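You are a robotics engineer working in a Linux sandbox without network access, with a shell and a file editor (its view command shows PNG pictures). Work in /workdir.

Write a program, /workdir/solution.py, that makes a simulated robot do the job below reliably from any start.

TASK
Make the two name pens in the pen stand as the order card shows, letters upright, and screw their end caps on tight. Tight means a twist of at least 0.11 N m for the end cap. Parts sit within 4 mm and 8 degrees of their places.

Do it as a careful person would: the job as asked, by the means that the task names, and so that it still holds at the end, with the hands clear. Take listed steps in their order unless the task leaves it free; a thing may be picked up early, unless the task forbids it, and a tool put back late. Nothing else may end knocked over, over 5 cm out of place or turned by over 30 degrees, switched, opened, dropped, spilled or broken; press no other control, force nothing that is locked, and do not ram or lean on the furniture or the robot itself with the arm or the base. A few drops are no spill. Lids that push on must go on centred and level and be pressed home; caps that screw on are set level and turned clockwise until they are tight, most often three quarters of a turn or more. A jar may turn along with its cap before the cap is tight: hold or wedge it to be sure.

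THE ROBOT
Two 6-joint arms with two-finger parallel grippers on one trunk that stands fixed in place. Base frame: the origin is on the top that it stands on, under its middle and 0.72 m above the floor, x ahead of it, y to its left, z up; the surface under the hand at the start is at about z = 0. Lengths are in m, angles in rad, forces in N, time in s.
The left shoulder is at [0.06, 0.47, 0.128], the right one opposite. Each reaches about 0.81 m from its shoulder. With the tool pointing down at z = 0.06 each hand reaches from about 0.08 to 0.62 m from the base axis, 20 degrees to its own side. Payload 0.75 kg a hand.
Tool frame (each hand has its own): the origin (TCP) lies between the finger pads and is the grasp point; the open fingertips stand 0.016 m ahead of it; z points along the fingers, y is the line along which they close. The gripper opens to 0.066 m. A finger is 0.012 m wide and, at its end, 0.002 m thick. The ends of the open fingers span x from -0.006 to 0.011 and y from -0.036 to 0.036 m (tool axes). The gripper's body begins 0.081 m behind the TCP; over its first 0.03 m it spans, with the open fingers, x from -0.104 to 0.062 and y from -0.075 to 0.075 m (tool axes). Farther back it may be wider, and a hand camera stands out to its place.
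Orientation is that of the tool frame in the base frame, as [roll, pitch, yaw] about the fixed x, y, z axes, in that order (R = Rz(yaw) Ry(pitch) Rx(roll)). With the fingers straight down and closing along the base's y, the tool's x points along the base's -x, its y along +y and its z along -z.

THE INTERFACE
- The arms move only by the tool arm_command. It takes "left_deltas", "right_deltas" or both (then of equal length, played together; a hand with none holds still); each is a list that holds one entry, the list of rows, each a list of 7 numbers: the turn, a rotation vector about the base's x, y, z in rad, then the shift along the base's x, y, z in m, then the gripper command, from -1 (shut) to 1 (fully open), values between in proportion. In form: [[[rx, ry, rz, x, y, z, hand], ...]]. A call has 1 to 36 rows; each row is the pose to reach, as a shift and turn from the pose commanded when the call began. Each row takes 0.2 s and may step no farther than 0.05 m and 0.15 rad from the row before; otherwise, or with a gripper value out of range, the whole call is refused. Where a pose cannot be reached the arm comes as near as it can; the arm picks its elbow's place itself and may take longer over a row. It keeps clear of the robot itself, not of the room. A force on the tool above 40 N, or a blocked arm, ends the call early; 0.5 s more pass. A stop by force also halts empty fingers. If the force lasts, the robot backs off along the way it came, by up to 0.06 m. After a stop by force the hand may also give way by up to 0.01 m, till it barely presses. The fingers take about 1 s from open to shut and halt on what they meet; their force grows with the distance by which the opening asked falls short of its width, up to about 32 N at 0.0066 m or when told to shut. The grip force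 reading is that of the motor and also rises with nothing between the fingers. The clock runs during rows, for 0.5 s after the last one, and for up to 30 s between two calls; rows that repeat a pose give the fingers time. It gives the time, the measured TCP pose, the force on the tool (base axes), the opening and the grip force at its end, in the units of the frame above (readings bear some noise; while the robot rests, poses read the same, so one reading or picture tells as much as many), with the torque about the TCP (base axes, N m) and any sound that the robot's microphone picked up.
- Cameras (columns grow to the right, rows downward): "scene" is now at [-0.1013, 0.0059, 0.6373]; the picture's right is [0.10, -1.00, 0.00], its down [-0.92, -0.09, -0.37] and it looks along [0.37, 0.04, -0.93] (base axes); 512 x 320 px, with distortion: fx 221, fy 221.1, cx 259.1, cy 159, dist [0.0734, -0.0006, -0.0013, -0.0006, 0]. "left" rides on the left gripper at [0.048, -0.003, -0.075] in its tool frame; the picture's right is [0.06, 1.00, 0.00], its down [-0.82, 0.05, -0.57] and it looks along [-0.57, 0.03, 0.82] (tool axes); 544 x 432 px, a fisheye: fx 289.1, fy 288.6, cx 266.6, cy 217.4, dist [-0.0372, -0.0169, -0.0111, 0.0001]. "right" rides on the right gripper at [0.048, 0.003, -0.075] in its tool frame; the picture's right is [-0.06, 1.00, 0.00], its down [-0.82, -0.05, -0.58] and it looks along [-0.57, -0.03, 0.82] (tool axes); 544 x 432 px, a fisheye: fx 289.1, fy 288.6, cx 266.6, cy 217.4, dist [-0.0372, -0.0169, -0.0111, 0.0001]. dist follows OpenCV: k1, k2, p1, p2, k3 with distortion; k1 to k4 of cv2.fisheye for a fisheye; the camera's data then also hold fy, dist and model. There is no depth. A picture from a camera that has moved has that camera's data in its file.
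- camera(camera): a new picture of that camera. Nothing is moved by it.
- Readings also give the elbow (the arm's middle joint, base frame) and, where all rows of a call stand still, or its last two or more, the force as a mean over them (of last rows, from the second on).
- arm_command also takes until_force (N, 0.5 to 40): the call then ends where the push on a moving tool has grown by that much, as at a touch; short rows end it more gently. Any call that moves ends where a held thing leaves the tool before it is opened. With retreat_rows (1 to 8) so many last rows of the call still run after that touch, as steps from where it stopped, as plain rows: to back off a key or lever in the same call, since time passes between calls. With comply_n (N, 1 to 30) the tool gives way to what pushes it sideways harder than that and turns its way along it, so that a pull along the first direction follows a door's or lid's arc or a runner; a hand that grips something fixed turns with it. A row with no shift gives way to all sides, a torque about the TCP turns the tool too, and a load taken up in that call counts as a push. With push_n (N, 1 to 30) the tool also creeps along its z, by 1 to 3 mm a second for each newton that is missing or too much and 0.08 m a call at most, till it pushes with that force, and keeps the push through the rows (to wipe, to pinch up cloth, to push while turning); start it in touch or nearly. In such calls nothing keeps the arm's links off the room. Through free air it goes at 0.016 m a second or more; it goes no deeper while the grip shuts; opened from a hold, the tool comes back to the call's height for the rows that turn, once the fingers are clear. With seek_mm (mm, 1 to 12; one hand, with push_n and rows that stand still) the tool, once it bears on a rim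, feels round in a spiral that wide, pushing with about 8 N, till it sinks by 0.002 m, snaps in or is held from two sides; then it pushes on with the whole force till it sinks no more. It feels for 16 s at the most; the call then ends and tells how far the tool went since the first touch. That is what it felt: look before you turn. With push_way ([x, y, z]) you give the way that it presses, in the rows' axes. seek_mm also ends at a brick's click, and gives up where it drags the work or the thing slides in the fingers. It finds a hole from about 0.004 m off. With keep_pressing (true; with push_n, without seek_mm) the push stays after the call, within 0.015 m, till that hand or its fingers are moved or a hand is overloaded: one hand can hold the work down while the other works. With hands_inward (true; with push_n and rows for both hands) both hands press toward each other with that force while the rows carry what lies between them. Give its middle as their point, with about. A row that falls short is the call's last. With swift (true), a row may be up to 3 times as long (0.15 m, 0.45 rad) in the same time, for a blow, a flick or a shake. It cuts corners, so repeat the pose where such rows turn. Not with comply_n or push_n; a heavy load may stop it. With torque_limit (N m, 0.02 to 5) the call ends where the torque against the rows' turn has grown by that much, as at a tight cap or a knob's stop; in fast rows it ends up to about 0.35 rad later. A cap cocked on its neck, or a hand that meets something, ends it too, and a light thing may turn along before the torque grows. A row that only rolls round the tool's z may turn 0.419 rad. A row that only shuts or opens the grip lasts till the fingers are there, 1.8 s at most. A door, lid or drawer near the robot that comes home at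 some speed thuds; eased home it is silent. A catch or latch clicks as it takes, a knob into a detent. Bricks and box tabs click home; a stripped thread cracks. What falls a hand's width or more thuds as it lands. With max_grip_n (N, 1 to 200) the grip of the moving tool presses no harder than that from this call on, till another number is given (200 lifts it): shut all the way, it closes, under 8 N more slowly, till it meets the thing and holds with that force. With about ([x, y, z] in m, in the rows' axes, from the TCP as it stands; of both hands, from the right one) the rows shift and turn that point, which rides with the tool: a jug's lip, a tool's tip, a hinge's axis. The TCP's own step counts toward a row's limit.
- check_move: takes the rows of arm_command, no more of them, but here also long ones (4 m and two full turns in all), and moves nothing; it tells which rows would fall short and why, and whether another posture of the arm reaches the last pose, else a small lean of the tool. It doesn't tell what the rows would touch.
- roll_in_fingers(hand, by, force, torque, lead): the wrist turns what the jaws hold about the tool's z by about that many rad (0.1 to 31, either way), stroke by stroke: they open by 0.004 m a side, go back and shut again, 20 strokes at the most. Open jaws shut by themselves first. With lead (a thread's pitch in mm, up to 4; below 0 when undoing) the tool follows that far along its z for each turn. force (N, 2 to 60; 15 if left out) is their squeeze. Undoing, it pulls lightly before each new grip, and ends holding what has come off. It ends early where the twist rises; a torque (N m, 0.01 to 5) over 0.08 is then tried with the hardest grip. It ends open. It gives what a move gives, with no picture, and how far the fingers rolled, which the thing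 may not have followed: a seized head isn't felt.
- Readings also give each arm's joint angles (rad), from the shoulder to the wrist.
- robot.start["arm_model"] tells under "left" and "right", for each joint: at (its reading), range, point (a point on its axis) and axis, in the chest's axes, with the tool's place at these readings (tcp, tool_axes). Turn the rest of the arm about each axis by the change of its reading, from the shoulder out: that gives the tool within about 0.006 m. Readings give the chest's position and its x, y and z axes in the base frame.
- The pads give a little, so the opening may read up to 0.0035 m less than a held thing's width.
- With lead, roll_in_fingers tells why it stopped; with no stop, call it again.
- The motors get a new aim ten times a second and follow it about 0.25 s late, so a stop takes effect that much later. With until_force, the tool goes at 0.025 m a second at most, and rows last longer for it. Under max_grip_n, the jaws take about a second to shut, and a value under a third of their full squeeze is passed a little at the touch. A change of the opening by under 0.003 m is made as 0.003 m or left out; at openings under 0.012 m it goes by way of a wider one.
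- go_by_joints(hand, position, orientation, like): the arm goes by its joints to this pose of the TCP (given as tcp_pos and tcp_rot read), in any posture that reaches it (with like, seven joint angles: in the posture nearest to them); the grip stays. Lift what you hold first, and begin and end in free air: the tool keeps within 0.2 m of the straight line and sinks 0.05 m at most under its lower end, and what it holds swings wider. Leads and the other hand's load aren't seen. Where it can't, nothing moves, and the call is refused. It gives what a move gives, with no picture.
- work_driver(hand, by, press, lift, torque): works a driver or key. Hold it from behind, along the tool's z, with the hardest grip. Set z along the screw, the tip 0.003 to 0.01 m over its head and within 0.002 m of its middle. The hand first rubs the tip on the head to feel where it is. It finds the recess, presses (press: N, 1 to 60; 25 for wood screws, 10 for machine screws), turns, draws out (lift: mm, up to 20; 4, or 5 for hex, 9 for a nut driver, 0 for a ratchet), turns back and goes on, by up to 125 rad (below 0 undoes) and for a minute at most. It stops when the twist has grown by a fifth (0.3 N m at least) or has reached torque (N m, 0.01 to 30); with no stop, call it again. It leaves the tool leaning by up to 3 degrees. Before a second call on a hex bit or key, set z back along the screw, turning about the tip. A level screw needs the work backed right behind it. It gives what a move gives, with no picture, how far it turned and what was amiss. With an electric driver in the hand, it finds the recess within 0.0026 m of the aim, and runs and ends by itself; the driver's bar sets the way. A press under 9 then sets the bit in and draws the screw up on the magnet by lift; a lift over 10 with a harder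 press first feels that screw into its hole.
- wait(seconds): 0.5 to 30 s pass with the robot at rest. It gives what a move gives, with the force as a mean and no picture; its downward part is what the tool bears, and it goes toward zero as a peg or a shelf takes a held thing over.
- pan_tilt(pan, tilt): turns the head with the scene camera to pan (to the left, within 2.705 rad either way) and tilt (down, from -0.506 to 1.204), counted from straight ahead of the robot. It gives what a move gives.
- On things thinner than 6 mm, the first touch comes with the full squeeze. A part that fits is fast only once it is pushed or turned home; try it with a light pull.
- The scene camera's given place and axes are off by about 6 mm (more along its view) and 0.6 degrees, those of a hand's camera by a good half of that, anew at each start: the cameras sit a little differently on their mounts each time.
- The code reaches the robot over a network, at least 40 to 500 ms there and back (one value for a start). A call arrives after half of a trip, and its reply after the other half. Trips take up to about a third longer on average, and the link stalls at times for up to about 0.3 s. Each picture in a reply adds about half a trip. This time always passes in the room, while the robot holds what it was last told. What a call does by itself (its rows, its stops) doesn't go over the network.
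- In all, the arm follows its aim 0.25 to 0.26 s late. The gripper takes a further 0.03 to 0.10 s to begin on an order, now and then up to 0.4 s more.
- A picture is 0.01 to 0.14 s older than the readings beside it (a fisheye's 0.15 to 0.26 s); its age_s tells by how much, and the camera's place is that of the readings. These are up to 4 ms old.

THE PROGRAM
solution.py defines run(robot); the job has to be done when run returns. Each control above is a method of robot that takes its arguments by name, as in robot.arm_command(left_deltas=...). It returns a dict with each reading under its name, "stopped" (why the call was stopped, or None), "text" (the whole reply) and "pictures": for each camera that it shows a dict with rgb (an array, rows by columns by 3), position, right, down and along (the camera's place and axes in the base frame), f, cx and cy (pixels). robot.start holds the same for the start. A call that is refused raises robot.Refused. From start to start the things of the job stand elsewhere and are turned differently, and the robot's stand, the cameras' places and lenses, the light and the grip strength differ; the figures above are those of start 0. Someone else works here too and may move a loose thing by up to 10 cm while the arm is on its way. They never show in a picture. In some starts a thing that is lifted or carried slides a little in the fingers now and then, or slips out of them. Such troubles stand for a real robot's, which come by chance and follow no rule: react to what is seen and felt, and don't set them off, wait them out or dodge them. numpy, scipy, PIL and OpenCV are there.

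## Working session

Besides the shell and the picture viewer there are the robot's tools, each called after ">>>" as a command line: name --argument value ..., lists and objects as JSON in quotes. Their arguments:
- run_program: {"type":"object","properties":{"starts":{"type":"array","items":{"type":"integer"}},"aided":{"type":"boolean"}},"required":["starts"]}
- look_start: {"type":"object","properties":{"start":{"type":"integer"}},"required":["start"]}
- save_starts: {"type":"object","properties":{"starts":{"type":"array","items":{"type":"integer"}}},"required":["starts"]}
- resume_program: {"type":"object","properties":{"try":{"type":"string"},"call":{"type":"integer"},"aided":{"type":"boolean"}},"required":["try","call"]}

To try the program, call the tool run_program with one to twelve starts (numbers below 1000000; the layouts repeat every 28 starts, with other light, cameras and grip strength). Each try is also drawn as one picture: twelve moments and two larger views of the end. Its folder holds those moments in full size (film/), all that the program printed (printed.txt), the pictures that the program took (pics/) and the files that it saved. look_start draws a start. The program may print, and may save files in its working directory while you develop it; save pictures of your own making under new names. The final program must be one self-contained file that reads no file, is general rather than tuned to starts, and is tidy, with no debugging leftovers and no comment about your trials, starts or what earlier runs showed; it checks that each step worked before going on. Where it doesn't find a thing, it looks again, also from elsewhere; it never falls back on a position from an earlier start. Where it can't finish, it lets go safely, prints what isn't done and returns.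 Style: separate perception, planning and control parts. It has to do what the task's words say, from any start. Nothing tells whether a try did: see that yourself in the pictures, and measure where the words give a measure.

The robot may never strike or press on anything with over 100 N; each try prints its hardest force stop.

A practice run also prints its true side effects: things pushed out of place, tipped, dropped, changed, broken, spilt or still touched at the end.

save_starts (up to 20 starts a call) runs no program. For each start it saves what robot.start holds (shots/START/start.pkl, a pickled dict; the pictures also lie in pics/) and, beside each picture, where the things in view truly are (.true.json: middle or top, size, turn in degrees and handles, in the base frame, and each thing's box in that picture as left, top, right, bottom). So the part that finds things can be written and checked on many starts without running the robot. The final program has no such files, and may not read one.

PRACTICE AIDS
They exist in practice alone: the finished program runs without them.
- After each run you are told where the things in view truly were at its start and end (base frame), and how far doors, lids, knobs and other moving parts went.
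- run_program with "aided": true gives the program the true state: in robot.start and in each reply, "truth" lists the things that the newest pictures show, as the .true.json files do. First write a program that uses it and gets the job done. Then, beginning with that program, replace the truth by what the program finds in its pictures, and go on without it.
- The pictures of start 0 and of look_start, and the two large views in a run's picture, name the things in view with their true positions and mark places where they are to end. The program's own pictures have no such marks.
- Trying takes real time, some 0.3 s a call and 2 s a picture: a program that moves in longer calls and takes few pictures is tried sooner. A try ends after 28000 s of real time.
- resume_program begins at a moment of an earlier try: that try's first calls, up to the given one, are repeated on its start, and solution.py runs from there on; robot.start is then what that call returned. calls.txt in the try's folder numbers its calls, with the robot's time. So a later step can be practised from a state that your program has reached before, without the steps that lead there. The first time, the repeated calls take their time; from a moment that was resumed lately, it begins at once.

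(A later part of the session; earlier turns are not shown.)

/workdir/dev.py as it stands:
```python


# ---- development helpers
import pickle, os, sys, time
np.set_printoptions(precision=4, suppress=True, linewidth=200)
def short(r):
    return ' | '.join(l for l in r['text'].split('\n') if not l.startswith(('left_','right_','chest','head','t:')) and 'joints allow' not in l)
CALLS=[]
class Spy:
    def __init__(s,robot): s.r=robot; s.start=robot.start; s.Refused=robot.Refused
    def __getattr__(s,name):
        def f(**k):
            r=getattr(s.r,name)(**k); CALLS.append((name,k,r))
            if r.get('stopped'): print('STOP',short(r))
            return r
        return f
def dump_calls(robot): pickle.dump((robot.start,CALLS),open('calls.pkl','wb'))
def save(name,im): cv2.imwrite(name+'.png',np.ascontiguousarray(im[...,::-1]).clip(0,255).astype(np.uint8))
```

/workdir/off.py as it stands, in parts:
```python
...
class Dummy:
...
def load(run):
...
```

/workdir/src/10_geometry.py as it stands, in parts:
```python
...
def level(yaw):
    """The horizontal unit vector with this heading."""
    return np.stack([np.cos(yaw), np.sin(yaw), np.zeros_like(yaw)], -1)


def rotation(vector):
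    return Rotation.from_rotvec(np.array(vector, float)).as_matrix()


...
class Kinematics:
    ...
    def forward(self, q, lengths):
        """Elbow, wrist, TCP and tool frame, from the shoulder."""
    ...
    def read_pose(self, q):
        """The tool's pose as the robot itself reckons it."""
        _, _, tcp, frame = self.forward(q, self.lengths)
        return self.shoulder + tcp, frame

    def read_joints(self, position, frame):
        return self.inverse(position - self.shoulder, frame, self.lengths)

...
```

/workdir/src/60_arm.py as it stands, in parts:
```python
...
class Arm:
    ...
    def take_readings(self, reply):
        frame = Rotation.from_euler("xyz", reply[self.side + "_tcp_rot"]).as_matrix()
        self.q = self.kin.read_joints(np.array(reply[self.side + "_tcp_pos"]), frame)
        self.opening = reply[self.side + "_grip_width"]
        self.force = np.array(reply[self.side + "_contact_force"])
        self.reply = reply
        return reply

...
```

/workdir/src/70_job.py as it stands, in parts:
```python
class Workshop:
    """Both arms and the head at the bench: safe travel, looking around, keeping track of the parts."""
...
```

```bash
cd /workdir && cat lib.py exp/b1.py exp/p1.py; for f in c3 c5 c6; do echo "## $f"; cat exp/$f.py; done; for r in 026 027 028 029 030; do echo "## $r"; head -c 1500 runs/${r}_start2/printed.txt; done
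```

```text
import glob
for f in sorted(glob.glob('/workdir/src/*.py'))+['/workdir/dev.py']: exec(compile(open(f).read(),f,'exec'))
def plot(series,name='a',cols=3,W=480,H=300):
    """series: list of (title,[(x,y,color),...])"""
    rows=(len(series)+cols-1)//cols; im=np.full((rows*H,cols*W,3),255,np.uint8)
    for k,(t,ss) in enumerate(series):
        ox,oy=k%cols*W,k//cols*H; X=np.concatenate([s[0] for s in ss]);Y=np.concatenate([s[1] for s in ss])
        x0,x1,y0,y1=X.min(),X.max(),Y.min(),Y.max(); f=lambda x,y:(int(ox+20+(x-x0)/(x1-x0+1e-12)*(W-40)),int(oy+H-15-(y-y0)/(y1-y0+1e-12)*(H-40)))
        cv2.rectangle(im,f(x0,y0),f(x1,y1),(200,200,200))
        if y0<0<y1: cv2.line(im,f(x0,0),f(x1,0),(200,200,200))
        if x0<0<x1: cv2.line(im,f(0,y0),f(0,y1),(200,200,200))
        for x,y,c in ss:
            for a,b in zip(x,y): cv2.circle(im,f(a,b),2,c,-1)
        cv2.putText(im,'%s x[%.3g,%.3g] y[%.3g,%.3g]'%(t,x0,x1,y0,y1),(ox+20,oy+16),0,.45,(0,0,0))
    cv2.imwrite(f'/workdir/v/{name}.png',im)
def run(robot):
    L,R=setup(robot,2,'/workdir/runs/021_start2/cmd.pkl')
    T=HT+[0,0,.15]; rod=find_rod([L.look(),R.look()],T); print(rod.position,rod.frame[:,2],rod.score); T=rod.position
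    pen=[balls_along(HT,T,.01)]
    c=np.array([.336,.289,.0075]); yaw=np.radians(173-180); F=tool_frame(yaw,.6); tip=np.array([.003,0,.011]); p=c+[0,0,.001]-F@tip
    L.grip=0.; travel(L,R,L.kin.joints(p+[0,0,.04],F),extra=pen); lower(L,p,F); L.set_opening(0); print(info(L))
    P,Fr=L.pose(); mid=Fr.T@(c-P); mid[1]=0; BF=Fr.T@axis_turn(2,yaw); print(mid)
    line(L,p+[0,0,.05]); F=tool_frame(-np.pi/2,.6); q=L.kin.joints(T+[0,0,.012]-F@mid,F); print(q)
    cc,r=arm_balls(L.kin,q,hand_balls(.015))
    travel(R,L,watch(R,L,T,(2.9,3.5),extra=pen+[np.c_[cc,r]]),extra=pen)
    travel(L,R,L.kin.joints(T+[0,0,.045]-F@mid,F),extra=pen); line(L,T+[0,0,.016]-F@mid)
    vs=[L.look(),R.look()]; rod=find_rod(vs,T,.003)
    cube=fit_outline(vs,CUBE,L.point(mid),L.pose()[1]@BF,shifts(*np.eye(3)*.003)+turns(*np.eye(3)*.08)+swelling(.0004),white,not_hidden(L))
    print(rod,cube,L.point(mid))
    save('m',np.hstack([draw(v,T,[(ROD,rod),(CUBE,cube)],z=(-.01,.03),res=.0001) for v in vs]))
    pickle.dump((T,mid,BF),open('b.pkl','wb')); finish(L,R)
def run(robot):
    L,R=setup(robot,2)
    for a in (L,R): a.jump(a.q)
    F=tool_frame(np.pi/2,-.5); g=np.array([.302,-.265-.095+.013+.036,.0055]); tip=np.array([.003,0,.0105])
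    p=g-F@tip; print(p)
    R.grip=0.; travel(R,L,R.kin.joints(p+[0,0,.04],F)); line(R,p+[0,0,.015]); e=p+[0,0,.015]-R.pose()[0]; print(e)
    line(R,p+e); print(info(R)); R.set_opening(0); print(info(R))
    P,Fr=R.pose(); bot=Fr.T@(np.array([P[0],-.265-.095+.013,.0055])-P); ax=Fr.T@[0,1,0]; print(bot,ax)
    load=balls_along(bot-.012*ax,bot+.178*ax,.007)
    line(R,p+[0,0,.08],pace=.4)
    F=tool_frame(.6,1.07); q=R.kin.joints(HT+[0,0,.02]-F@bot,F)
    c,r=arm_balls(R.kin,q,np.vstack([hand_balls(.011),load]))
    travel(L,R,watch(L,R,HT+[0,0,.015],(.6+np.pi/2-.3,.6+np.pi/2+.3),extra=[np.c_[c,r]]))
    travel(R,L,R.kin.joints(HT+[0,0,.045]-F@bot,F),load)
    line(R,HT+[0,0,.02]-F@bot); print(info(R),R.point(bot)-HT)
    ims=[]
    for i in range(10):
        A=[];b=[];row=[];lean=[]
        for a in (L,R):
            v=a.look(); e=sideways(v,HT)
            h=fit_outline([v],HOLE,HT,np.eye(3),shifts(X*.003,Y*.003),dark)
            f=fit_outline([v],BARREL,R.point(bot),np.eye(3),shifts(e*.005,UP*.004)+turns(np.cross(UP,e)*.1),teal,lambda v,p,n:n[:,2]<.5)
            A.append(e[:2]); b.append((h.position-f.position)@e); lean.append((f.frame[:,2]@e,f.position[2]-HT[2],h.score,f.score))
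            row.append(draw(v,HT,[(HOLE,h),(BARREL,f)],z=(-.008,.04),res=.00015))
        d=np.linalg.solve(A,b); print(i,'err',d*1e3,'seen-read',(HT[:2]-d-R.point(bot)[:2])*1e3,np.array(lean).round(4).tolist(),((R.q-R.command)*1e3).round(0)); ims.append(np.hstack(row))
        if np.linalg.norm(d)<.0002 and i>2: break
        R.play([R.command+nudge(R,bot,d)*.9])
    save('al',np.hstack([ims[0],ims[-1]]))
    pickle.dump((bot,ax),open('pen.pkl','wb')); finish(L,R)
## c3
def run(robot):
    L,R=setup(robot,2,'/workdir/runs/025_start2/cmd.pkl'); T,mid,ph=pickle.load(open('/workdir/runs/025_start2/b.pkl','rb')); T=np.array([.2675,.049,.192])
    ims=[]
    def snap():
        r=robot.camera(camera='right'); show(r,'teal','cap'); 
        v=R.look(); ims.append(np.vstack([side(v,T,.02,(-.02,.025),.0002)[0],side(v,HT,.02,(0,.045),.0002)[0]]))
    goal=T+[0,0,.007+.003]
    for k in range(8):
        e=goal-L.point(mid); print((e*1e3).round(1))
        if np.linalg.norm(e[:2])<.0005 and abs(e[2])<.002: break
        draw_step(L,mid,e,e[2])
    snap()
    for i in range(2): draw_step(L,mid,np.zeros(2),-.007); print('down',((L.point(mid)-T)*1e3).round(1),L.force)
    snap()
    r=L.take_readings(robot.roll_in_fingers(hand='left',by=3.,lead=.5,torque=.15)); print(short(r),((L.point(mid)-T)*1e3).round(1),info(L),L.q)
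    snap()
    F=tool_frame(.6,1.1); line(R,ph,F,pace=.2); print(((R.pose()[0]-ph)*1e3).round(1)); R.set_opening(0); print(info(R)); snap()
    for i in range(2):
        r=L.take_readings(robot.roll_in_fingers(hand='left',by=12.,lead=.5,torque=.15)); print(short(r),((L.point(mid)-T)*1e3).round(1),info(L),L.q,r['left_torque']); snap()
    save('m',np.hstack(ims)); finish(L,R)
## c5
def run(robot):
    L,R=setup(robot,2,'/workdir/runs/027_start2/cmd.pkl'); T,mid,ph=pickle.load(open('/workdir/runs/025_start2/b.pkl','rb')); T=np.array([.2675,.049,.192])
    pen=[balls_along(HT,T+[0,0,.012],.01)]
    L.set_opening(.04); r=robot.camera(camera='left'); print([t for t in r['truth'] if 'cap' in t['name'] or 'pen' in t['name']])
    line(L,L.pose()[0]+[0,0,.05]); r=robot.camera(camera='left'); show(r,'cap','teal')
    travel(L,R,watch(L,R,T,(1.5,2.4),el=(-.1,.2),extra=pen),extra=pen)
    r=robot.camera(camera='left'); show(r,'cap','teal'); v=L.look()
    save('m',side(v,T,.02,(-.03,.025),.00008)[0]); finish(L,R)
## c6
def twist(a,by,step=.4,**o):
    n=int(np.ceil(abs(by)/step)); return a.play([a.command+np.eye(6)[5]*by*(i+1)/n for i in range(n)],**o)
def run(robot):
    L,R=setup(robot,2,'/workdir/runs/029_start2/cmd.pkl'); C=np.array([.272,.047,.195]); mid=np.array([0,0,.0115])
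    pen=[balls_along(HT,C+[0,0,.005],.01)]; ims=[]; L.jump(L.q); qw=L.command.copy()
    def big(): ims.append(side(L.look(),C,.02,(-.02,.02),.00014)[0][:285])
    big()
    F=tool_frame(-1.2,0,-2.2); L.grip=-.1; travel(L,R,L.kin.joints(C+[0,0,.04]-F@mid,F),extra=pen); lower(L,C-F@mid,F)
    def snap(): ims.append(side(L.look(),L.point(mid),.012,(-.02,.02),.00014)[0][:285])
    for s in range(6):
        if s%2==0: snap()
        L.set_opening(0); print('grip',info(L),((L.point(mid)-C)*1e3).round(1)); o=[]
        for k in range(2):
            r=twist(L,2.4); o.append('defl %.3f %.2f %s %.4f %s'%(L.command[5]-L.q[5],r['left_torque'][2],((L.point(mid)-C)*1e3).round(1),L.opening,short(r)[:100]))
        print(*o); L.set_opening(.026); twist(L,-4.8)
    line(L,L.pose()[0]+[0,0,.05]); travel(L,R,qw,extra=pen); big()
    save('m',np.hstack(ims)); finish(L,R)
## 026
[-1.8  1.3 -2. ]
[-0.1 -0.3 -0.8]
    teal pen [0.27, 0.047, 0.099] -172.0 1 [0.004, 0.194]
    end cap [0.105, -0.269, 0.007] 154.0 0 [0.0, 0.014]
down [1.1 0.3 7.4] [0.  0.3 0.2]
down [ 1.5 -0.1  7.2] [-0.9  1.5  4.2]
    teal pen [0.271, 0.047, 0.099] -171.0 1 [0.004, 0.194]
    end cap [0.105, -0.269, 0.007] 154.0 0 [0.0, 0.014]
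fingers rolled: 3.002 | strokes: 3 [ 2.7 -2.4 10. ] [0.2692 0.0439 0.2132] F [ 1.9 -3.3  2.3] w 0.0407 t 152.6 [-1.1197  0.5201  0.8671  0.0377  1.8419  1.0263]
    teal pen [0.272, 0.043, 0.099] 165.0 2 [0.004, 0.194]
    end cap [0.105, -0.269, 0.007] 154.0 0 [0.0, 0.014]
[-3.6 -4.4 -8.8]
[0.2602 0.0388 0.0616] F [-0.2 -4.1  0.9] w 0.0100 t 155.9
    teal pen [0.271, 0.046, 0.099] 153.0 1 [0.004, 0.194]
    end cap [0.105, -0.269, 0.007] 154.0 0 [0.0, 0.014]
fingers rolled: 1.623 | strokes: 5 | stopped: the arm has no room for the strokes [ 4.6 -3.4  9.7] [0.2709 0.0468 0.2131] F [ 3.5 -4.4  3.1] w 0.0126 t 193.8 [-1.1218  0.5209  0.8666  0.0575  1.8515  3.059 ] [0.0, -0.1, 0.0]
    teal pen [0.272, 0.046, 0.099] 153.0 1 [0.004, 0.194]
    end cap [0.105, -0.269, 0.007] 154.0 0 [0.0, 0.014]
fingers rolled: 1.763 | strokes: 4 | stopped: the arm has no room for the strokes [ 5.2 -2.1 11. ] [0.2707 0.0472 0.2144] F [-1.1  2.4  0.7] w 0.0122 t 261.2 [-1.1203  0.5229  0.8592  0.0537  1.86    2.5537] [0.06, 0.05, -0.03]
    teal pen [0.272, 0.046, 0.099] 153.0 1 [0.004, 0.194]
    end cap [0.105, -0.269, 0.007] 154.0 0 [0.0, 0.014]
## 027
down [0.6 0.2 7.3] [ 1.6 -2.2  5.2]
down [ 1.  -0.3  7.3] [-4.9  8.2  1. ]
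[-0.8 -5.2 -8.1]
[0.2598 0.0388 0.0625] F [-2.  -5.3  1.9] w 0.0115 t 133.0
0.4 tw 0.52 defl 0.009 [0.02, -0.02, 0.01] [-0.09, 0.09, 0.01] [ 1.7 -3.2  7. ] [-2.6  3.5  2.6] 0.0122 
0.8 tw 0.93 defl 0.005 [0.1, -0.14, 0.05] [-0.01, 0.18, 0.11] [ 1.7 -3.2  6.9] [ 0.9 -1.7  7.8] 0.0122 
1.2 tw 1.32 defl 0.009 [0.03, -0.08, 0.05] [0.1, 0.08, 0.17] [ 1.  -3.3  6.8] [-0.6 -1.8  9.2] 0.0122 
1.6 tw 1.73 defl 0.006 [0.14, 0.01, 0.03] [0.12, 0.13, 0.19] [ 0.4 -3.6  7. ] [ 0.4 -3.8 12.8] 0.0122 
2.0 tw 2.13 defl 0.005 [-0.11, -0.08, 0.01] [0.19, 0.14, 0.15] [ 0.2 -3.1  7.1] [-5.1  8.   2.3] 0.0122 
2.4 tw 2.52 defl 0.009 [-0.13, -0.02, 0.07] [0.04, 0.03, 0.06] [ 0.5 -1.8  7.1] [-4.3  5.9  2.8] 0.0122 
2.8 tw 2.93 defl 0.006 [0.08, -0.06, 0.03] [0.12, 0.04, 0.03] [ 1.3 -1.   6.8] [-3.1  4.7  6.1] 0.0122 
regrip [0.2694 0.046  0.2059] F [-4.9  8.5 -0.3] w 0.0133 t 152.3
3.2 tw -1.81 defl 0.007 [-0.23, -0.27, 0.02] [0.01, 0.17, 0.11] [ 1.4 -2.6  2.6] [-4.6  8.3  0.4] 0.0133 
3.6 tw -1.41 defl 0.009 [-0.22, -0.08, 0.03] [0.04, 0.04, -0.17] [ 1.3 -2.7  2.6] [-3.7  7.4  0.3] 0.0133 
4.0 tw -1.01 defl 0.008 [0.08, -0.01, 0.06] [0.02, -0.01, -0.13] [ 1.2 -2.6  2.5] [ 1.7 -4.7  8. ] 0.0133 
4.4 tw -0.61 defl 0.008 [-0.17, -0.06, 0.01] [0.01, 0.0, -0.2] [ 1.4 -1.8  2.6] [-4.1 10.6  0. ] 0.0129 
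4.8 tw -0.21 defl 0.007 [0.12, 0.0, 0.02] [0.07, 0.06, -0.1] [ 1.8 -1.6  2.6] [-2.3  3.9  1.4] 0.0129 
5.2 tw 0.19 defl 0.008 [0.## 028
[{'name': 'teal pen', 'centre': [0.272, 0.045, 0.099], 'size': [0.013, 0.011, 0.19], 'yaw': -143.0, 'tilt': 1, 'foot_top_z': [0.004, 0.194]}, {'name': 'purple pen', 'centre': [0.376, -0.255, 0.006], 'size': [0.013, 0.011, 0.19], 'yaw': -179.0, 'tilt': 90, 'foot_top_z': [-0.003, 0.014]}, {'name': 'end cap', 'centre': [0.105, -0.269, 0.007], 'size': [0.014, 0.014, 0.014], 'yaw': 154.0, 'tilt': 0, 'foot_top_z': [0.0, 0.014]}]
    teal pen [0.271, 0.045, 0.099] -143.0 1 [0.004, 0.194]
    end cap [0.105, -0.269, 0.007] 154.0 0 [0.0, 0.014]
watch 4820 4098 [-0.76  0.2   2.34 -2.39  1.56  1.82] d 0.115 az 1.90 [0.2308 0.1575 0.1873]
    teal pen [0.271, 0.046, 0.099] -143.0 1 [0.004, 0.194]
    end cap [0.105, -0.269, 0.007] 154.0 0 [0.0, 0.014]
## 029
lower [-0.7  0.6  0.3] [  5.3 -11.    3.2]
grip [0.2707 0.0482 0.2094] F [  4.2 -10.8   2.8] w 0.0122 t 233.5 [-1.8  1.5  0.9]
tw -0.87 defl 0.009 0.03 [-2.4  3.7  1. ] [ 1.  -2.2 -0.8] 0.0122 
tw 0.32 defl 0.013 0.01 [-2.2  1.6  1.1] [ 3.7 -9.5  5. ] 0.0122 
tw 1.53 defl 0.006 0.04 [-2.3  1.5  0.9] [ 2.7 -8.   1.3] 0.0122 
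tw 2.73 defl 0.004 0.05 [-1.8  2.3  0.9] [ 1.3 -3.  -0.3] 0.0122 
grip [0.2706 0.0505 0.2181] F [-0.1  1.1 -0.1] w 0.0000 t 244.5 [-1.7  3.7  9.6]
tw -0.87 defl 0.002 0.0 [-1.4  5.5  9.5] [-3.8  7.2 -3.1] 0.0000 
tw 0.32 defl 0.011 0.02 [1.4 4.2 9.4] [ 3.2 -7.5  9. ] 0.0000 
tw 1.53 defl 0.011 0.01 [1.6 3.3 9.2] [  5.5 -10.1   8.9] 0.0000 
tw 2.74 defl -0.001 0.01 [0.7 2.5 9.5] [ 2.2 -3.6  3.6] 0.0000 
grip [0.2708 0.0495 0.2133] F [ 3.  -7.8  4.6] w 0.0118 t 255.2 [-1.6  2.7  4.8]
tw -0.87 defl 0.007 0.05 [-3.   3.7  5.1] [-4.1  6.4 -2.8] 0.0118 
tw 0.32 defl 0.015 0.01 [-2.8  1.   4.8] [ 3.1 -7.   4.4] 0.0118 
tw 1.52 defl 0.011 0.04 [-2.7  0.5  4.7] [ 2.4 -6.4  3.6] 0.0118 
tw 2.73 defl 0.002 0.03 [-2.3  2.3  4.5] [-2.7  4.4  0.5] 0.0118 
grip [0.271  0.0503 0.2135] F [ 4.2 -8.6  6.5] w 0.0118 t 265.8 [-1.4  3.6  5. ]
tw -0.87 defl 0.004 0.02 [-2.4  3.9  5. ] [-0.7 -0.6 -0.3] 0.0118 
tw 0.33 defl 0.008 0.01 [-2.   1.1  4.8] [ 4.1 -9.3  6.6] 0.0118 
tw 1.53 defl 0.006 0.02 [-2.3  0.8  4.5] [ 3.8 -9.4  6. ] 0.0118 
tw 2.73 defl 0.005 -0.02 [-0.9  2.8  4.7] [-0.4  0.8  0.6] 0.0118 
watch 3145 2831 [-0.72  0.17  2.25 -2.21  1.44  1.65] d 0.112 az 1.83 [0.24## 030
lower [ 0.8 -0.2 -1.8] [  5.1 -11.2   3.1]
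grip [0.2713 0.0461 0.2049] F [  4.7 -10.2   3.1] w 0.0126 t 296.7 [-0.9 -0.6 -1.6]
STOP stopped in row 4 (left hand): the held thing left the tool; the commanded pose is now the measured one
defl 0.000 -0.02 [-7.7 -2.3  0.8] 0.0000 stopped in row 4 (left hand): the held thing left the tool; the commanded pose is now the measured o defl 0.016 0.09 [-10.3   1.2   4. ] 0.0000 
grip [0.2676 0.0478 0.2087] F [-3.6  7.5  0.3] w 0.0129 t 310.2 [-4.6  1.6  2.2]
STOP stopped in row 5 (left hand): the held thing left the tool; the commanded pose is now the measured one
defl 0.000 -0.02 [-10.7  -5.5  -2.3] 0.0000 stopped in row 5 (left hand): the held thing left the tool; the commanded pose is now the measured o defl 0.008 0.03 [-13.5  -4.   -0.5] 0.0000 
grip [0.2659 0.0433 0.2047] F [ 0.3  2.3 -0.8] w 0.0092 t 319.1 [-6.1 -2.8 -1.7]
STOP stopped in row 3 (left hand): the held thing left the tool; the commanded pose is now the measured one
defl 0.000 -0.01 [-11.4  -7.3  -1.4] 0.0000 stopped in row 3 (left hand): the held thing left the tool; the commanded pose is now the measured o defl 0.010 0.01 [-12.   -7.    1.3] 0.0000 
grip [0.2654 0.0382 0.1989] F [ 3.3 -7.3 -0.3] w 0.0000 t 326.4 [-6.5 -8.  -7.5]
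defl -1.952 0.00 [-11.1  -5.    1.7] 0.0000  defl -1.943 0.03 [-12.7  -8.7  -3. ] 0.0000 
grip [0.2644 0.0388 0.198 ] F [  6.2 -12.5   2.1] w 0.0000 t 335.5 [-7.5 -7.4 -8.4]
defl -1.948 0.05 [-10.9  -5.7   1.1] 0.0000  defl -1.938 0.01 [-12.5
```

```bash
cd /workdir && cat > t_lag.py <<'E'
from off import *
def sag(k,q):
    elbow, wrist, tcp, _ = k.forward(q, k.lengths); out=level(q[0])
    fore = (1.3 * (wrist - elbow) + 0.35 * (tcp - wrist)) @ out; upper = 2.2 * elbow @ out + fore
    return np.array([0, 0.003 + 0.015 * upper, 0.022 * fore, -0.008*np.sin(q[3])*np.sin(q[4])*np.sin(q[1]+q[2]), 0, 0]),upper,fore
for run in ['038_start3','038_start12','036_start0','036_start7']:
    start,calls=pickle.load(open(f'runs/{run}/calls.pkl','rb')); w=Workshop(Dummy(start)); D={a:[] for a in w.arms}
    for name,k,r in calls:
        if name!='arm_command': continue
        a=w.arms['right_deltas' in k]; rows=np.array(k[a.side+'_deltas'][0]); p,F=a.kin.read_pose(a.command)
        Q=a.kin.read_joints(p+rows[:,3:6],rotation(rows[:,:3])@F); Q=np.vstack([a.command,Q]); a.command=Q[-1]; a.take_readings(r)
        d=np.diff(Q,axis=0); d=d[abs(d).max(1)>1e-5]
        if len(d)<3: continue
        s,u,f=sag(a.kin,a.q); D[a].append(np.r_[a.q-a.command-s,d[-3:].sum(0),u,f])
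    for a in w.arms:
        A=np.array(D[a]); print(run,a.side,len(A))
        for j in range(6):
            print('  ',j,'+',np.sort(A[A[:,6+j]>.02,j]*1e3).round().astype(int).tolist(),'-',np.sort(A[A[:,6+j]<-.02,j]*1e3).round().astype(int).tolist())
E
python3 t_lag.py
```

```text
038_start3 left 14
   0 + [-8, -6, -2, -2, -1, 0] - [-2, 1, 3, 3, 4, 4, 5]
   1 + [-26, -11, -7, -6] - [4, 6, 8, 8, 10]
   2 + [-10, -8, -7, -6, -5] - [4, 4, 6, 9, 10, 11, 37]
   3 + [-10, -5, -3, -3, -2, 0] - [-1, -1, 2, 2, 2, 8]
   4 + [-21, -9, -7, -7, -5, -3, -2, 1] - [0, 0, 1, 4, 4, 4]
   5 + [-12, -7, -5, -3, -1, 1] - [-7, 3, 3, 6, 6, 7, 8, 17]
038_start3 right 14
   0 + [-3, -3, -3, -2, 0, 0, 0] - [-5, -3, -1, 1, 2, 3, 3]
   1 + [-9, -9, -8, -7, -5, -2] - [5, 5, 6, 7, 11, 12, 13]
   2 + [-9, -8, -8, -7, -7, -5, -5] - [5, 5, 6, 7, 7]
   3 + [-10, -6, -4, -3, -3] - [-1, 2, 3, 4, 5, 6, 10]
   4 + [-7, -6, -3, -2, -2, 0] - [0, 2, 3, 4, 10]
   5 + [-7, -4, -4, -3, -3] - [-8, -5, 0, 1, 2, 2, 8, 10]
038_start12 left 14
   0 + [-10, -7, -7, -4, -2, -1, 2] - [0, 1, 1, 2, 2, 2]
   1 + [-12, -9, -8, -8, -5, -4] - [7, 8, 9, 11, 12, 12, 16]
   2 + [-15, -9, -9, -9, -9, -8, -4] - [-6, 0, 6, 7, 7, 12]
   3 + [-11, -8, -6, -5, -4, -3, -2] - [-2, 3, 3, 4, 4, 8]
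   4 + [-10, -8, -6, -3, -3] - [-6, 0, 5, 5, 5, 6, 16]
   5 + [-9, -6, -2, -1, 0, 1, 7] - [-4, 0, 0, 1, 1, 4, 8]
038_start12 right 14
   0 + [-13, -7, -5, -2, -2, -1, -1, 0] - [0, 1, 3, 4, 4, 8]
   1 + [-12, -11, -10, -8, -6, -6, -5] - [2, 3, 4, 4, 8, 10]
   2 + [-10, -9, -8, -7, -6, -5] - [2, 6, 7, 7, 12]
   3 + [-5, -2, -1, -1, 3, 9] - [2, 3, 4, 12, 15]
   4 + [-13, -5, -5, -4, -3, -2] - [-2, 3, 4, 5, 5, 12]
   5 + [-20, -17, -13, -6, -4, -1, 3] - [-8, -2, -1, 0, 1, 4, 4]
036_start0 left 15
   0 + [-7, -6, -5, 1, 1] - [-4, -4, 0, 0, 1, 1, 2, 4, 8]
   1 + [-19, -15, -14, -12, -10, -9, -7, -3] - [0, 3, 7, 7, 11, 12]
   2 + [-13, -13, -11, -10, -8, -5] - [2, 5, 6, 9, 12, 14, 19, 27]
   3 + [-9, -8, -7, -4, -4, -3, -2, -1, 1] - [2, 3, 3, 7, 25, 35]
   4 + [-14, -9, -6, -4, -3] - [-7, -3, 0, 1, 1, 1, 4, 9, 10]
   5 + [-37, -8, -5, -2, 0, 0, 1, 3] - [-28, -3, -1, 1, 2, 7, 12]
036_start0 right 14
   0 + [-8, -3, -2, 0, 0, 0, 1] - [1, 2, 3, 4, 4, 6, 7]
   1 + [-16, -11, -11, -10, -8, -7, -2] - [6, 8, 8, 9, 10, 12, 12]
   2 + [-13, -12, -11, -10, -9, -7, -6] - [4, 5, 6, 12, 13, 16]
   3 + [-7, -6, -6, -6, -4, -4] - [-2, 2, 3, 4, 8, 9]
   4 + [-8, -8, -7, -6, -4, -3, -2] - [0, 0, 2, 5, 6, 7, 9]
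   5 + [-8, -6, -4, 3, 4] - [2, 5, 6, 8, 8, 11, 12]
036_start7 left 17
   0 + [-8, -7, -6, -5, -5, -2, -2, -1, 0, 1] - [-6, -3, 5, 5, 8]
   1 + [-18, -13, -12, -11, -7, 0, 1] - [-7, 4, 5, 5, 11, 15, 16]
   2 + [-17, -14, -10, -4, 0, 10] - [-11, -3, 4, 9, 11, 12]
   3 + [-7, -7, -6, -6, -5, -4, 1] - [-6, -1, 0, 1, 1, 6, 8, 18]
   4 + [-11, -8, -5, -3, -3, -2, -2] - [-2, 0, 3, 3, 4, 5, 5, 10, 11, 14]
   5 + [-21, -5, -5, -4, -4, -3, -2, -1, -1, 3] - [-4, -4, -1, 4, 5, 6, 8]
036_start7 right 14
   0 + [-3, -2, 1, 5, 5, 5] - [-1, 0, 0, 0, 0, 1, 3, 5]
   1 + [-15, -13, -12, -10, -10, -7] - [7, 8, 9, 11, 11, 13, 24]
   2 + [-13, -10, -9, -8, -6, -2, 2] - [5, 5, 8, 8, 12, 12, 12]
   3 + [-20, -11, -9, -9, -8, -5, -5, -4] - [-5, 1, 3, 5, 7]
   4 + [-13, -8, -7, -2, -1] - [-3, -1, 0, 2, 4, 6, 6, 9]
   5 + [-12, -7, 3, 4, 8, 15] - [-3, 2, 4, 7, 12, 13, 21]
```

```bash
cd /workdir && tail -c 2600 runs/027_start2/printed.txt | cut -c1-150; for r in 031 032 033 034 035; do echo "## $r"; cut -c1-130 runs/${r}_start2/printed.txt | head -36; done | head -c 9000; cat exp/c4.py
```

```text
 -1.8  2.6] [-4.1 10.6  0. ] 0.0129 
4.8 tw -0.21 defl 0.007 [0.12, 0.0, 0.02] [0.07, 0.06, -0.1] [ 1.8 -1.6  2.6] [-2.3  3.9  1.4] 0.0129 
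5.2 tw 0.19 defl 0.008 [0.12, -0.1, 0.02] [0.06, 0.11, -0.13] [ 2.9 -1.9  2.4] [-1.4  2.9  2.5] 0.0129 
5.6 tw 0.59 defl 0.007 [-0.13, -0.21, -0.05] [0.07, 0.06, -0.23] [ 3.3 -1.6  2.3] [-2.5  4.4  0. ] 0.0129 
6.0 tw 0.99 defl 0.008 [0.12, -0.1, 0.01] [0.04, 0.05, 0.02] [ 3.8 -1.6  2.2] [ 1.6 -2.   4.8] 0.0129 
6.4 tw 1.40 defl 0.004 [-0.16, -0.2, 0.04] [0.02, -0.01, -0.21] [ 4.2 -1.9  2.1] [ 0.9 -1.   1.5] 0.0129 
6.8 tw 1.79 defl 0.009 [-0.3, -0.16, 0.04] [0.02, -0.08, -0.14] [ 4.1 -1.5  2.1] [-3.3  9.   0.7] 0.0129 
7.2 tw 2.19 defl 0.006 [0.0, 0.06, -0.04] [0.07, -0.07, -0.14] [ 4.  -2.2  1.9] [ 0.6 -0.1  2.3] 0.0129 
7.6 tw 2.60 defl 0.002 [0.07, 0.0, -0.01] [0.01, -0.01, -0.16] [ 3.9 -2.5  2. ] [ 0.6 -1.3  3.9] 0.0122 
8.0 tw 2.99 defl 0.007 [0.14, 0.0, -0.01] [-0.08, -0.02, -0.09] [ 3.1 -2.8  2. ] [ 3.3 -5.2  5.8] 0.0122 
regrip [0.2688 0.0449 0.2048] F [-0.4  0.   1.2] w 0.0129 t 179.3
8.4 tw -1.81 defl 0.007 [-0.24, -0.2, 0.0] [-0.03, 0.14, 0.04] [ 0.1 -3.7  1.7] [-3.4  7.2  0.9] 0.0126 
8.8 tw -1.41 defl 0.007 [0.1, -0.03, 0.06] [0.07, 0.11, 0.14] [-0.3 -3.7  1.7] [ 1.6 -3.1  5.8] 0.0122 
9.2 tw -1.00 defl 0.003 [-0.25, -0.05, 0.03] [0.0, 0.11, -0.13] [-0.5 -3.2  1.8] [-4.3  7.4 -0.1] 0.0122 
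9.6 tw -0.60 defl 0.004 [-0.06, -0.05, 0.01] [0.1, 0.04, -0.1] [-0.5 -2.1  1.9] [-1.7  2.1  3.2] 0.0122 
10.0 tw -0.21 defl 0.010 [0.01, -0.02, 0.01] [0.09, 0.01, -0.06] [ 0.2 -1.   2. ] [-2.7  4.   2. ] 0.0118 
10.4 tw 0.19 defl 0.008 [0.01, -0.13, 0.02] [0.13, 0.11, -0.02] [ 1.1 -0.9  2.1] [-4.2  9.2  0.4] 0.0118 
10.8 tw 0.59 defl 0.010 [-0.09, -0.14, 0.05] [0.18, 0.07, -0.13] [ 2.5 -0.8  2. ] [-3.9  9.  -0.1] 0.0118 
11.2 tw 0.99 defl 0.007 [0.15, -0.07, 0.01] [0.07, 0.04, -0.15] [ 3.9 -0.6  1.8] [-0.4  2.2  0.1] 0.0118 
11.6 tw 1.40 defl 0.002 [-0.13, -0.16, 0.03] [0.12, 0.0, -0.13] [ 5.1 -1.5  1.9] [-0.8  2.2  1.4] 0.0118 
12.0 tw 1.80 defl 0.002 [-0.01, 0.02, 0.03] [0.03, -0.07, -0.13] [ 5.  -1.5  1.8] [-0.1 -0.2  0.9] 0.0115 
STOP stopped in row 3 (left hand): the held thing left the tool; the commanded pose is now the measured one
12.4 tw 2.20 defl 0.000 [-0.17, 0.02, -0.01] [-0.05, 0.03, 0.09] [ 6.7 -1.6  2.9] [-1.1  2.8 -1.6] 0.0000 
12.8 tw 2.60 defl 0.001 [-0.17, -0.08, 0.02] [-0.09, -0.03, 0.01] [ 7.4 -1.   3.3] [-3.3  6.7 -4.7] 0.0000 
13.2 tw 2.99 defl 0.004 [-0.1, -0.12, 0.04] [-0.04, -0.09, 0.07] [7.9 0.6 4.2] [-3.3  5.3 -3.3] 0.0000 
regrip [0.2737 0.0457 0.2038] F [ 3.6 -6.9  3.4] w 0.0129 t 207.4
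## 031
cap [] pen [-172.0]
down [ 0.8 -0.4  7.4] [-2.9  5.5  0.6] cap [] pen [-172.0]
down [ 1.7 -1.4  7.2] [ 0.2 -1.7 10.2] cap [] pen [-172.0]
cap [] pen [-174.0] [ 3.  -1.2  7.1]
cap [] pen [-173.0] [ 2.  -3.2  7.1]
cap [] pen [-173.0] [ 1.8 -4.8  7. ]
cap [] pen [-176.0] [ 1.3 -5.9  6.6]
cap [] pen [-177.0]
cap [] pen [-177.0]
## 032
Traceback (most recent call last):
  File "solution.py", line 654, in run
    F=tool_frame(-1.2,0,-2.2); line(L,L.pose()[0]+[0,.13,0],F,pace=.8); C=np.array(capt(robot.camera(camera='scene'))['centre']); 
                                                                                   ~~~~^^^^^^^^^^^^^^^^^^^^^^^^^^^^^^
  File "solution.py", line 648, in capt
    def capt(r): return [t for t in r.get('truth',[]) if 'cap' in t['name'] and t['centre'][2]>.1][0]
                        ~~~~~~~~~~~~~~~~~~~~~~~~~~~~~~~~~~~~~~~~~~~~~~~~~~~~~~~~~~~~~~~~~~~~~~~~~~^^^
IndexError: list index out of range
## 033
Traceback (most recent call last):
  File "solution.py", line 654, in run
    robot.pan_tilt(pan=0.,tilt=.45); F=tool_frame(-1.2,0,-2.2); line(L,L.pose()[0]+[0,.13,0],F,pace=.8); C=np.array(capt(robot.cam
                                                                                                                    ~~~~^^^^^^^^^^
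  File "solution.py", line 648, in capt
    def capt(r): return [t for t in r.get('truth',[]) if 'cap' in t['name'] and t['centre'][2]>.1][0]
                        ~~~~~~~~~~~~~~~~~~~~~~~~~~~~~~~~~~~~~~~~~~~~~~~~~~~~~~~~~~~~~~~~~~~~~~~~~~^^^
IndexError: list index out of range
## 034
left 16 [[0.105, -0.269, 0.007]]
right 16 [[0.105, -0.269, 0.007]]
scene 15 [[0.273, 0.04, 0.198]]
lower [-0.1 -0.4 -1. ] [  5.  -11.5   3.5]
tw -2.07 d -0.004 T -0.01 w 30.3 cap [273  40 198] in hand [ 0.8 -0.2 10.5] yaw -26 tilt 2 pen -177
grip tw -2.07 d -0.005 T -0.01 w 12.2 cap [273  39 198] in hand [-1.3 -3.4 10.4] yaw -9 tilt 2 pen -180
tw -0.88 d 0.009 T 0.05 w 12.2 cap [276  40 198] in hand [-4.5 -1.  10.6] yaw -76 tilt 3 pen 160
tw 0.32 d 0.005 T 0.03 w 12.2 cap [277  39 198] in hand [-4.1  3.6 10.6] yaw -145 tilt 3 pen 162
tw 1.52 d 0.010 T 0.03 w 12.2 cap [275  40 198] in hand [ 0.6  3.  10.8] yaw 146 tilt 3 pen 160
tw 2.72 d 0.007 T 0.03 w 12.2 cap [275  41 199] in hand [ 2.2 -0.8 10.7] yaw 77 tilt 2 pen 148
grip tw -2.07 d -0.000 T 0.02 w 0.0 cap [265  35 197] in hand [13.2  2.8 15.3] yaw -10 tilt 4 pen 128
tw -0.87 d 0.003 T 0.01 w 0.0 cap [264  38 197] in hand [10.4 -6.9 13.6] yaw -3 tilt 3 pen 134
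tw 0.32 d 0.007 T -0.01 w 0.0 cap [263  39 197] in hand [-2.  -8.5 14.9] yaw -1 tilt 3 pen 136
tw 1.52 d 0.005 T -0.01 w 0.0 cap [263  39 197] in hand [-8.7 -2.6 14.5] yaw -1 tilt 3 pen 136
tw 2.72 d 0.007 T -0.01 w 0.0 cap [263  39 197] in hand [-5.1  7.4 14.4] yaw -1 tilt 3 pen 136
grip tw -2.06 d -0.009 T -0.06 w 11.8 cap [268  35 197] in hand [ 8.4 -3.4 15.9] yaw -138 tilt 4 pen 124
tw -0.87 d 0.001 T -0.01 w 11.8 cap [267  43 198] in hand [ 5.1 -1.5 15.7] yaw 152 tilt 1 pen 103
tw 0.32 d 0.009 T 0.03 w 11.8 cap [272  49 197] in hand [ 6.9  2.8 16.7] yaw 83 tilt 2 pen 49
tw 1.52 d 0.012 T 0.06 w 11.8 cap [275  43 197] in hand [11.1  3.2 16.4] yaw 13 tilt 2 pen 51
tw 2.72 d 0.010 T 0.06 w 11.8 cap [275  35 197] in hand [12.9 -0.9 16. ] yaw -57 tilt 4 pen 51
## 035
[ 0.0031 -0.0019  0.    ]
lower [ 0.7 -1.3 -0.3] [ 4.5 -8.7  1.4]
open tw -2.08 d -0.002 T -0.03 w 32.9 cap [269  41 196] in hand [ 1.1  0.6 10.5] yaw 162 tilt 1 pen -144
grip tw -2.08 d -0.002 T -0.04 w 12.6 cap [269  41 196] in hand [ 1.4  0.2 10.4] yaw 163 tilt 2 pen -144
tw -1.51 d 0.028 T 0.19 w 12.9 cap [269  42 196] in hand [ 2.1  0.3 10.7] yaw 156 tilt 1 pen -149
tw -0.91 d 0.032 T 0.31 w 12.6 cap [268  44 196] in hand [ 2.8  0.6 10.9] yaw 155 tilt 1 pen -150
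tw -0.30 d 0.016 T 0.10 w 12.2 cap [268  43 196] in hand [ 2.5 -0.2 11. ] yaw 156 tilt 1 pen -150
tw 0.31 d 0.009 T 0.10 w 12.9 cap [269  43 196] in hand [ 1.8  0.  11. ] yaw 155 tilt 1 pen -151
tw 0.90 d 0.022 T 0.12 w 12.9 cap [270  42 196] in hand [ 0.4 -0.4 11. ] yaw 155 tilt 1 pen -151
tw 1.49 d 0.033 T 0.23 w 12.6 cap [271  42 196] in hand [-0.3  0.2 10.9] yaw 154 tilt 1 pen -151
open tw -2.07 d 0.001 T -0.01 w 34.4 cap [270  42 196] in hand [ 1.7  0.4 11. ] yaw 156 tilt 1 pen -150
grip tw -2.07 d 0.001 T -0.02 w 12.9 cap [270  42 196] in hand [ 1.9 -0.1 11. ] yaw 156 tilt 1 pen -150
tw -1.50 d 0.028 T 0.18 w 12.9 cap [270  43 196] in hand [ 3.1 -0.  11.2] yaw 155 tilt 1 pen -150
tw -0.91 d 0.035 T 0.29 w 12.6 cap [269  44 196] in hand [ 3.9  0.2 11.2] yaw 155 tilt 1 pen -150
tw -0.28 d 0.012 T 0.11 w 12.2 cap [268  45 197] in hand [ 2.9 -0.1 10.2] yaw 156 tilt 1 pen -150
tw 0.32 d 0.011 T 0.04 w 12.9 cap [270  44 196] in hand [ 1.  -0.  11.1] yaw 155 tilt 0 pen -151
tw 0.91 d 0.023 T 0.16 w 12.9 cap [271  43 196] in hand [-1.3  0.3 11.1] yaw 155 tilt 1 pen -151
tw 1.50 d 0.029 T 0.18 w 12.6 cap [271  43 196] in hand [-2.2  0.3 11.1] yaw 155 tilt 1 pen -150
open tw -2.07 d -0.000 T -0.02 w 34.4 cap [271  43 196] in hand [ 2.1 -0.4 11.4] yaw 156 tilt 1 pen -150
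grip tw -2.07 d -0.000 T 0.02 w 12.9 cap [271  43 196] in hand [ 1.7 -0.1 11.4] yaw 156 tilt 1 pen -150
tw -1.49 d 0.026 T 0.19 w 12.9 cap [270  43 196] in hand [ 3.3 -0.4 11.4] yaw 155 tilt 1 pen -150
tw -0.90 d 0.036 T 0.22 w 12.6 cap [269  45 196] in hand [ 3.1  0.2 11.8] yaw 155 tilt 0 pen -150
tw -0.28 d 0.017 T 0.06 w 12.2 cap [269  45 196] in hand [ 2.1  0.3 11.6] yaw 156 tilt 0 pen -150
tw 0.33 d 0.007 T 0.09 w 12.6 cap [271  43 196] in hand [-0.4  0.4 11.5] yaw 155 tilt 1 pen -151
tw 0.91 d 0.020 T 0.10 w 12.9 cap [271  42 196] in hand [-2.9 -0.1 11.4] yaw 155 tilt 1 pen -151
STOP stops so far: 1, the hardest at 40 N | stopped in row 2 (left hand): the held thing left the tool; the commanded pose is now 
tw 1.30 d 0.000 T -0.02 w 0.0 cap [272  41 196] in hand [-9.8  1.7 12.2] yaw 157 tilt 1 pen -150
def run(robot):
    L,R=setup(robot,2,'/workdir/runs/025_start2/cmd.pkl'); T,mid,ph=pickle.load(open('/workdir/runs/025_start2/b.pkl','rb')); T=np.array([.2675,.049,.192])
    ims=[]
    def snap():
        v=L.look(); ims.append(side(v,T,.02,(-.02,.025),.0002)[0])
    goal=T+[0,0,.007+.003]
    for k in range(8):
        e=goal-L.point(mid)
        if np.linalg.norm(e[:2])<.0005 and abs(e[2])<.002: break
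        draw_step(L,mid,e,e[2])
    snap()
    for i in range(2): draw_step(L,mid,np.zeros(2),-.007); print('down',((L.point(mid)-T)*1e3).round(1),L.force)
    snap()
    F=tool_frame(.6,1.1); line(R,ph,F,pace=.2); print(((R.pose()[0]-ph)*1e3).round(1)); R.set_opening(0); print(info(R)); snap()
    tot=0
    for s in range(3):
        while L.command[5]<2.6:
            c=L.command.copy(); c[5]+=.4; r=L.follow([c]); tot+=.4
            print('%.1f tw %.2f defl %.3f'%(tot,L.q[5],L.command[5]-L.q[5]),r['left_torque'],r['right_torque'],((L.point(mid*[0,0,1])-T)*1e3).round(1),L.force,'%.4f'%L.opening,short(r)[:100] if 'ound' in r['text'] else '')
        snap()
        L.set_opening(.026); c=L.command.copy(); c[5]=-2.2; L.follow([c]); snap(); L.set_opening(0); print('regrip',info(L))
    save('m',np.hstack(ims)); finish(L,R)
```

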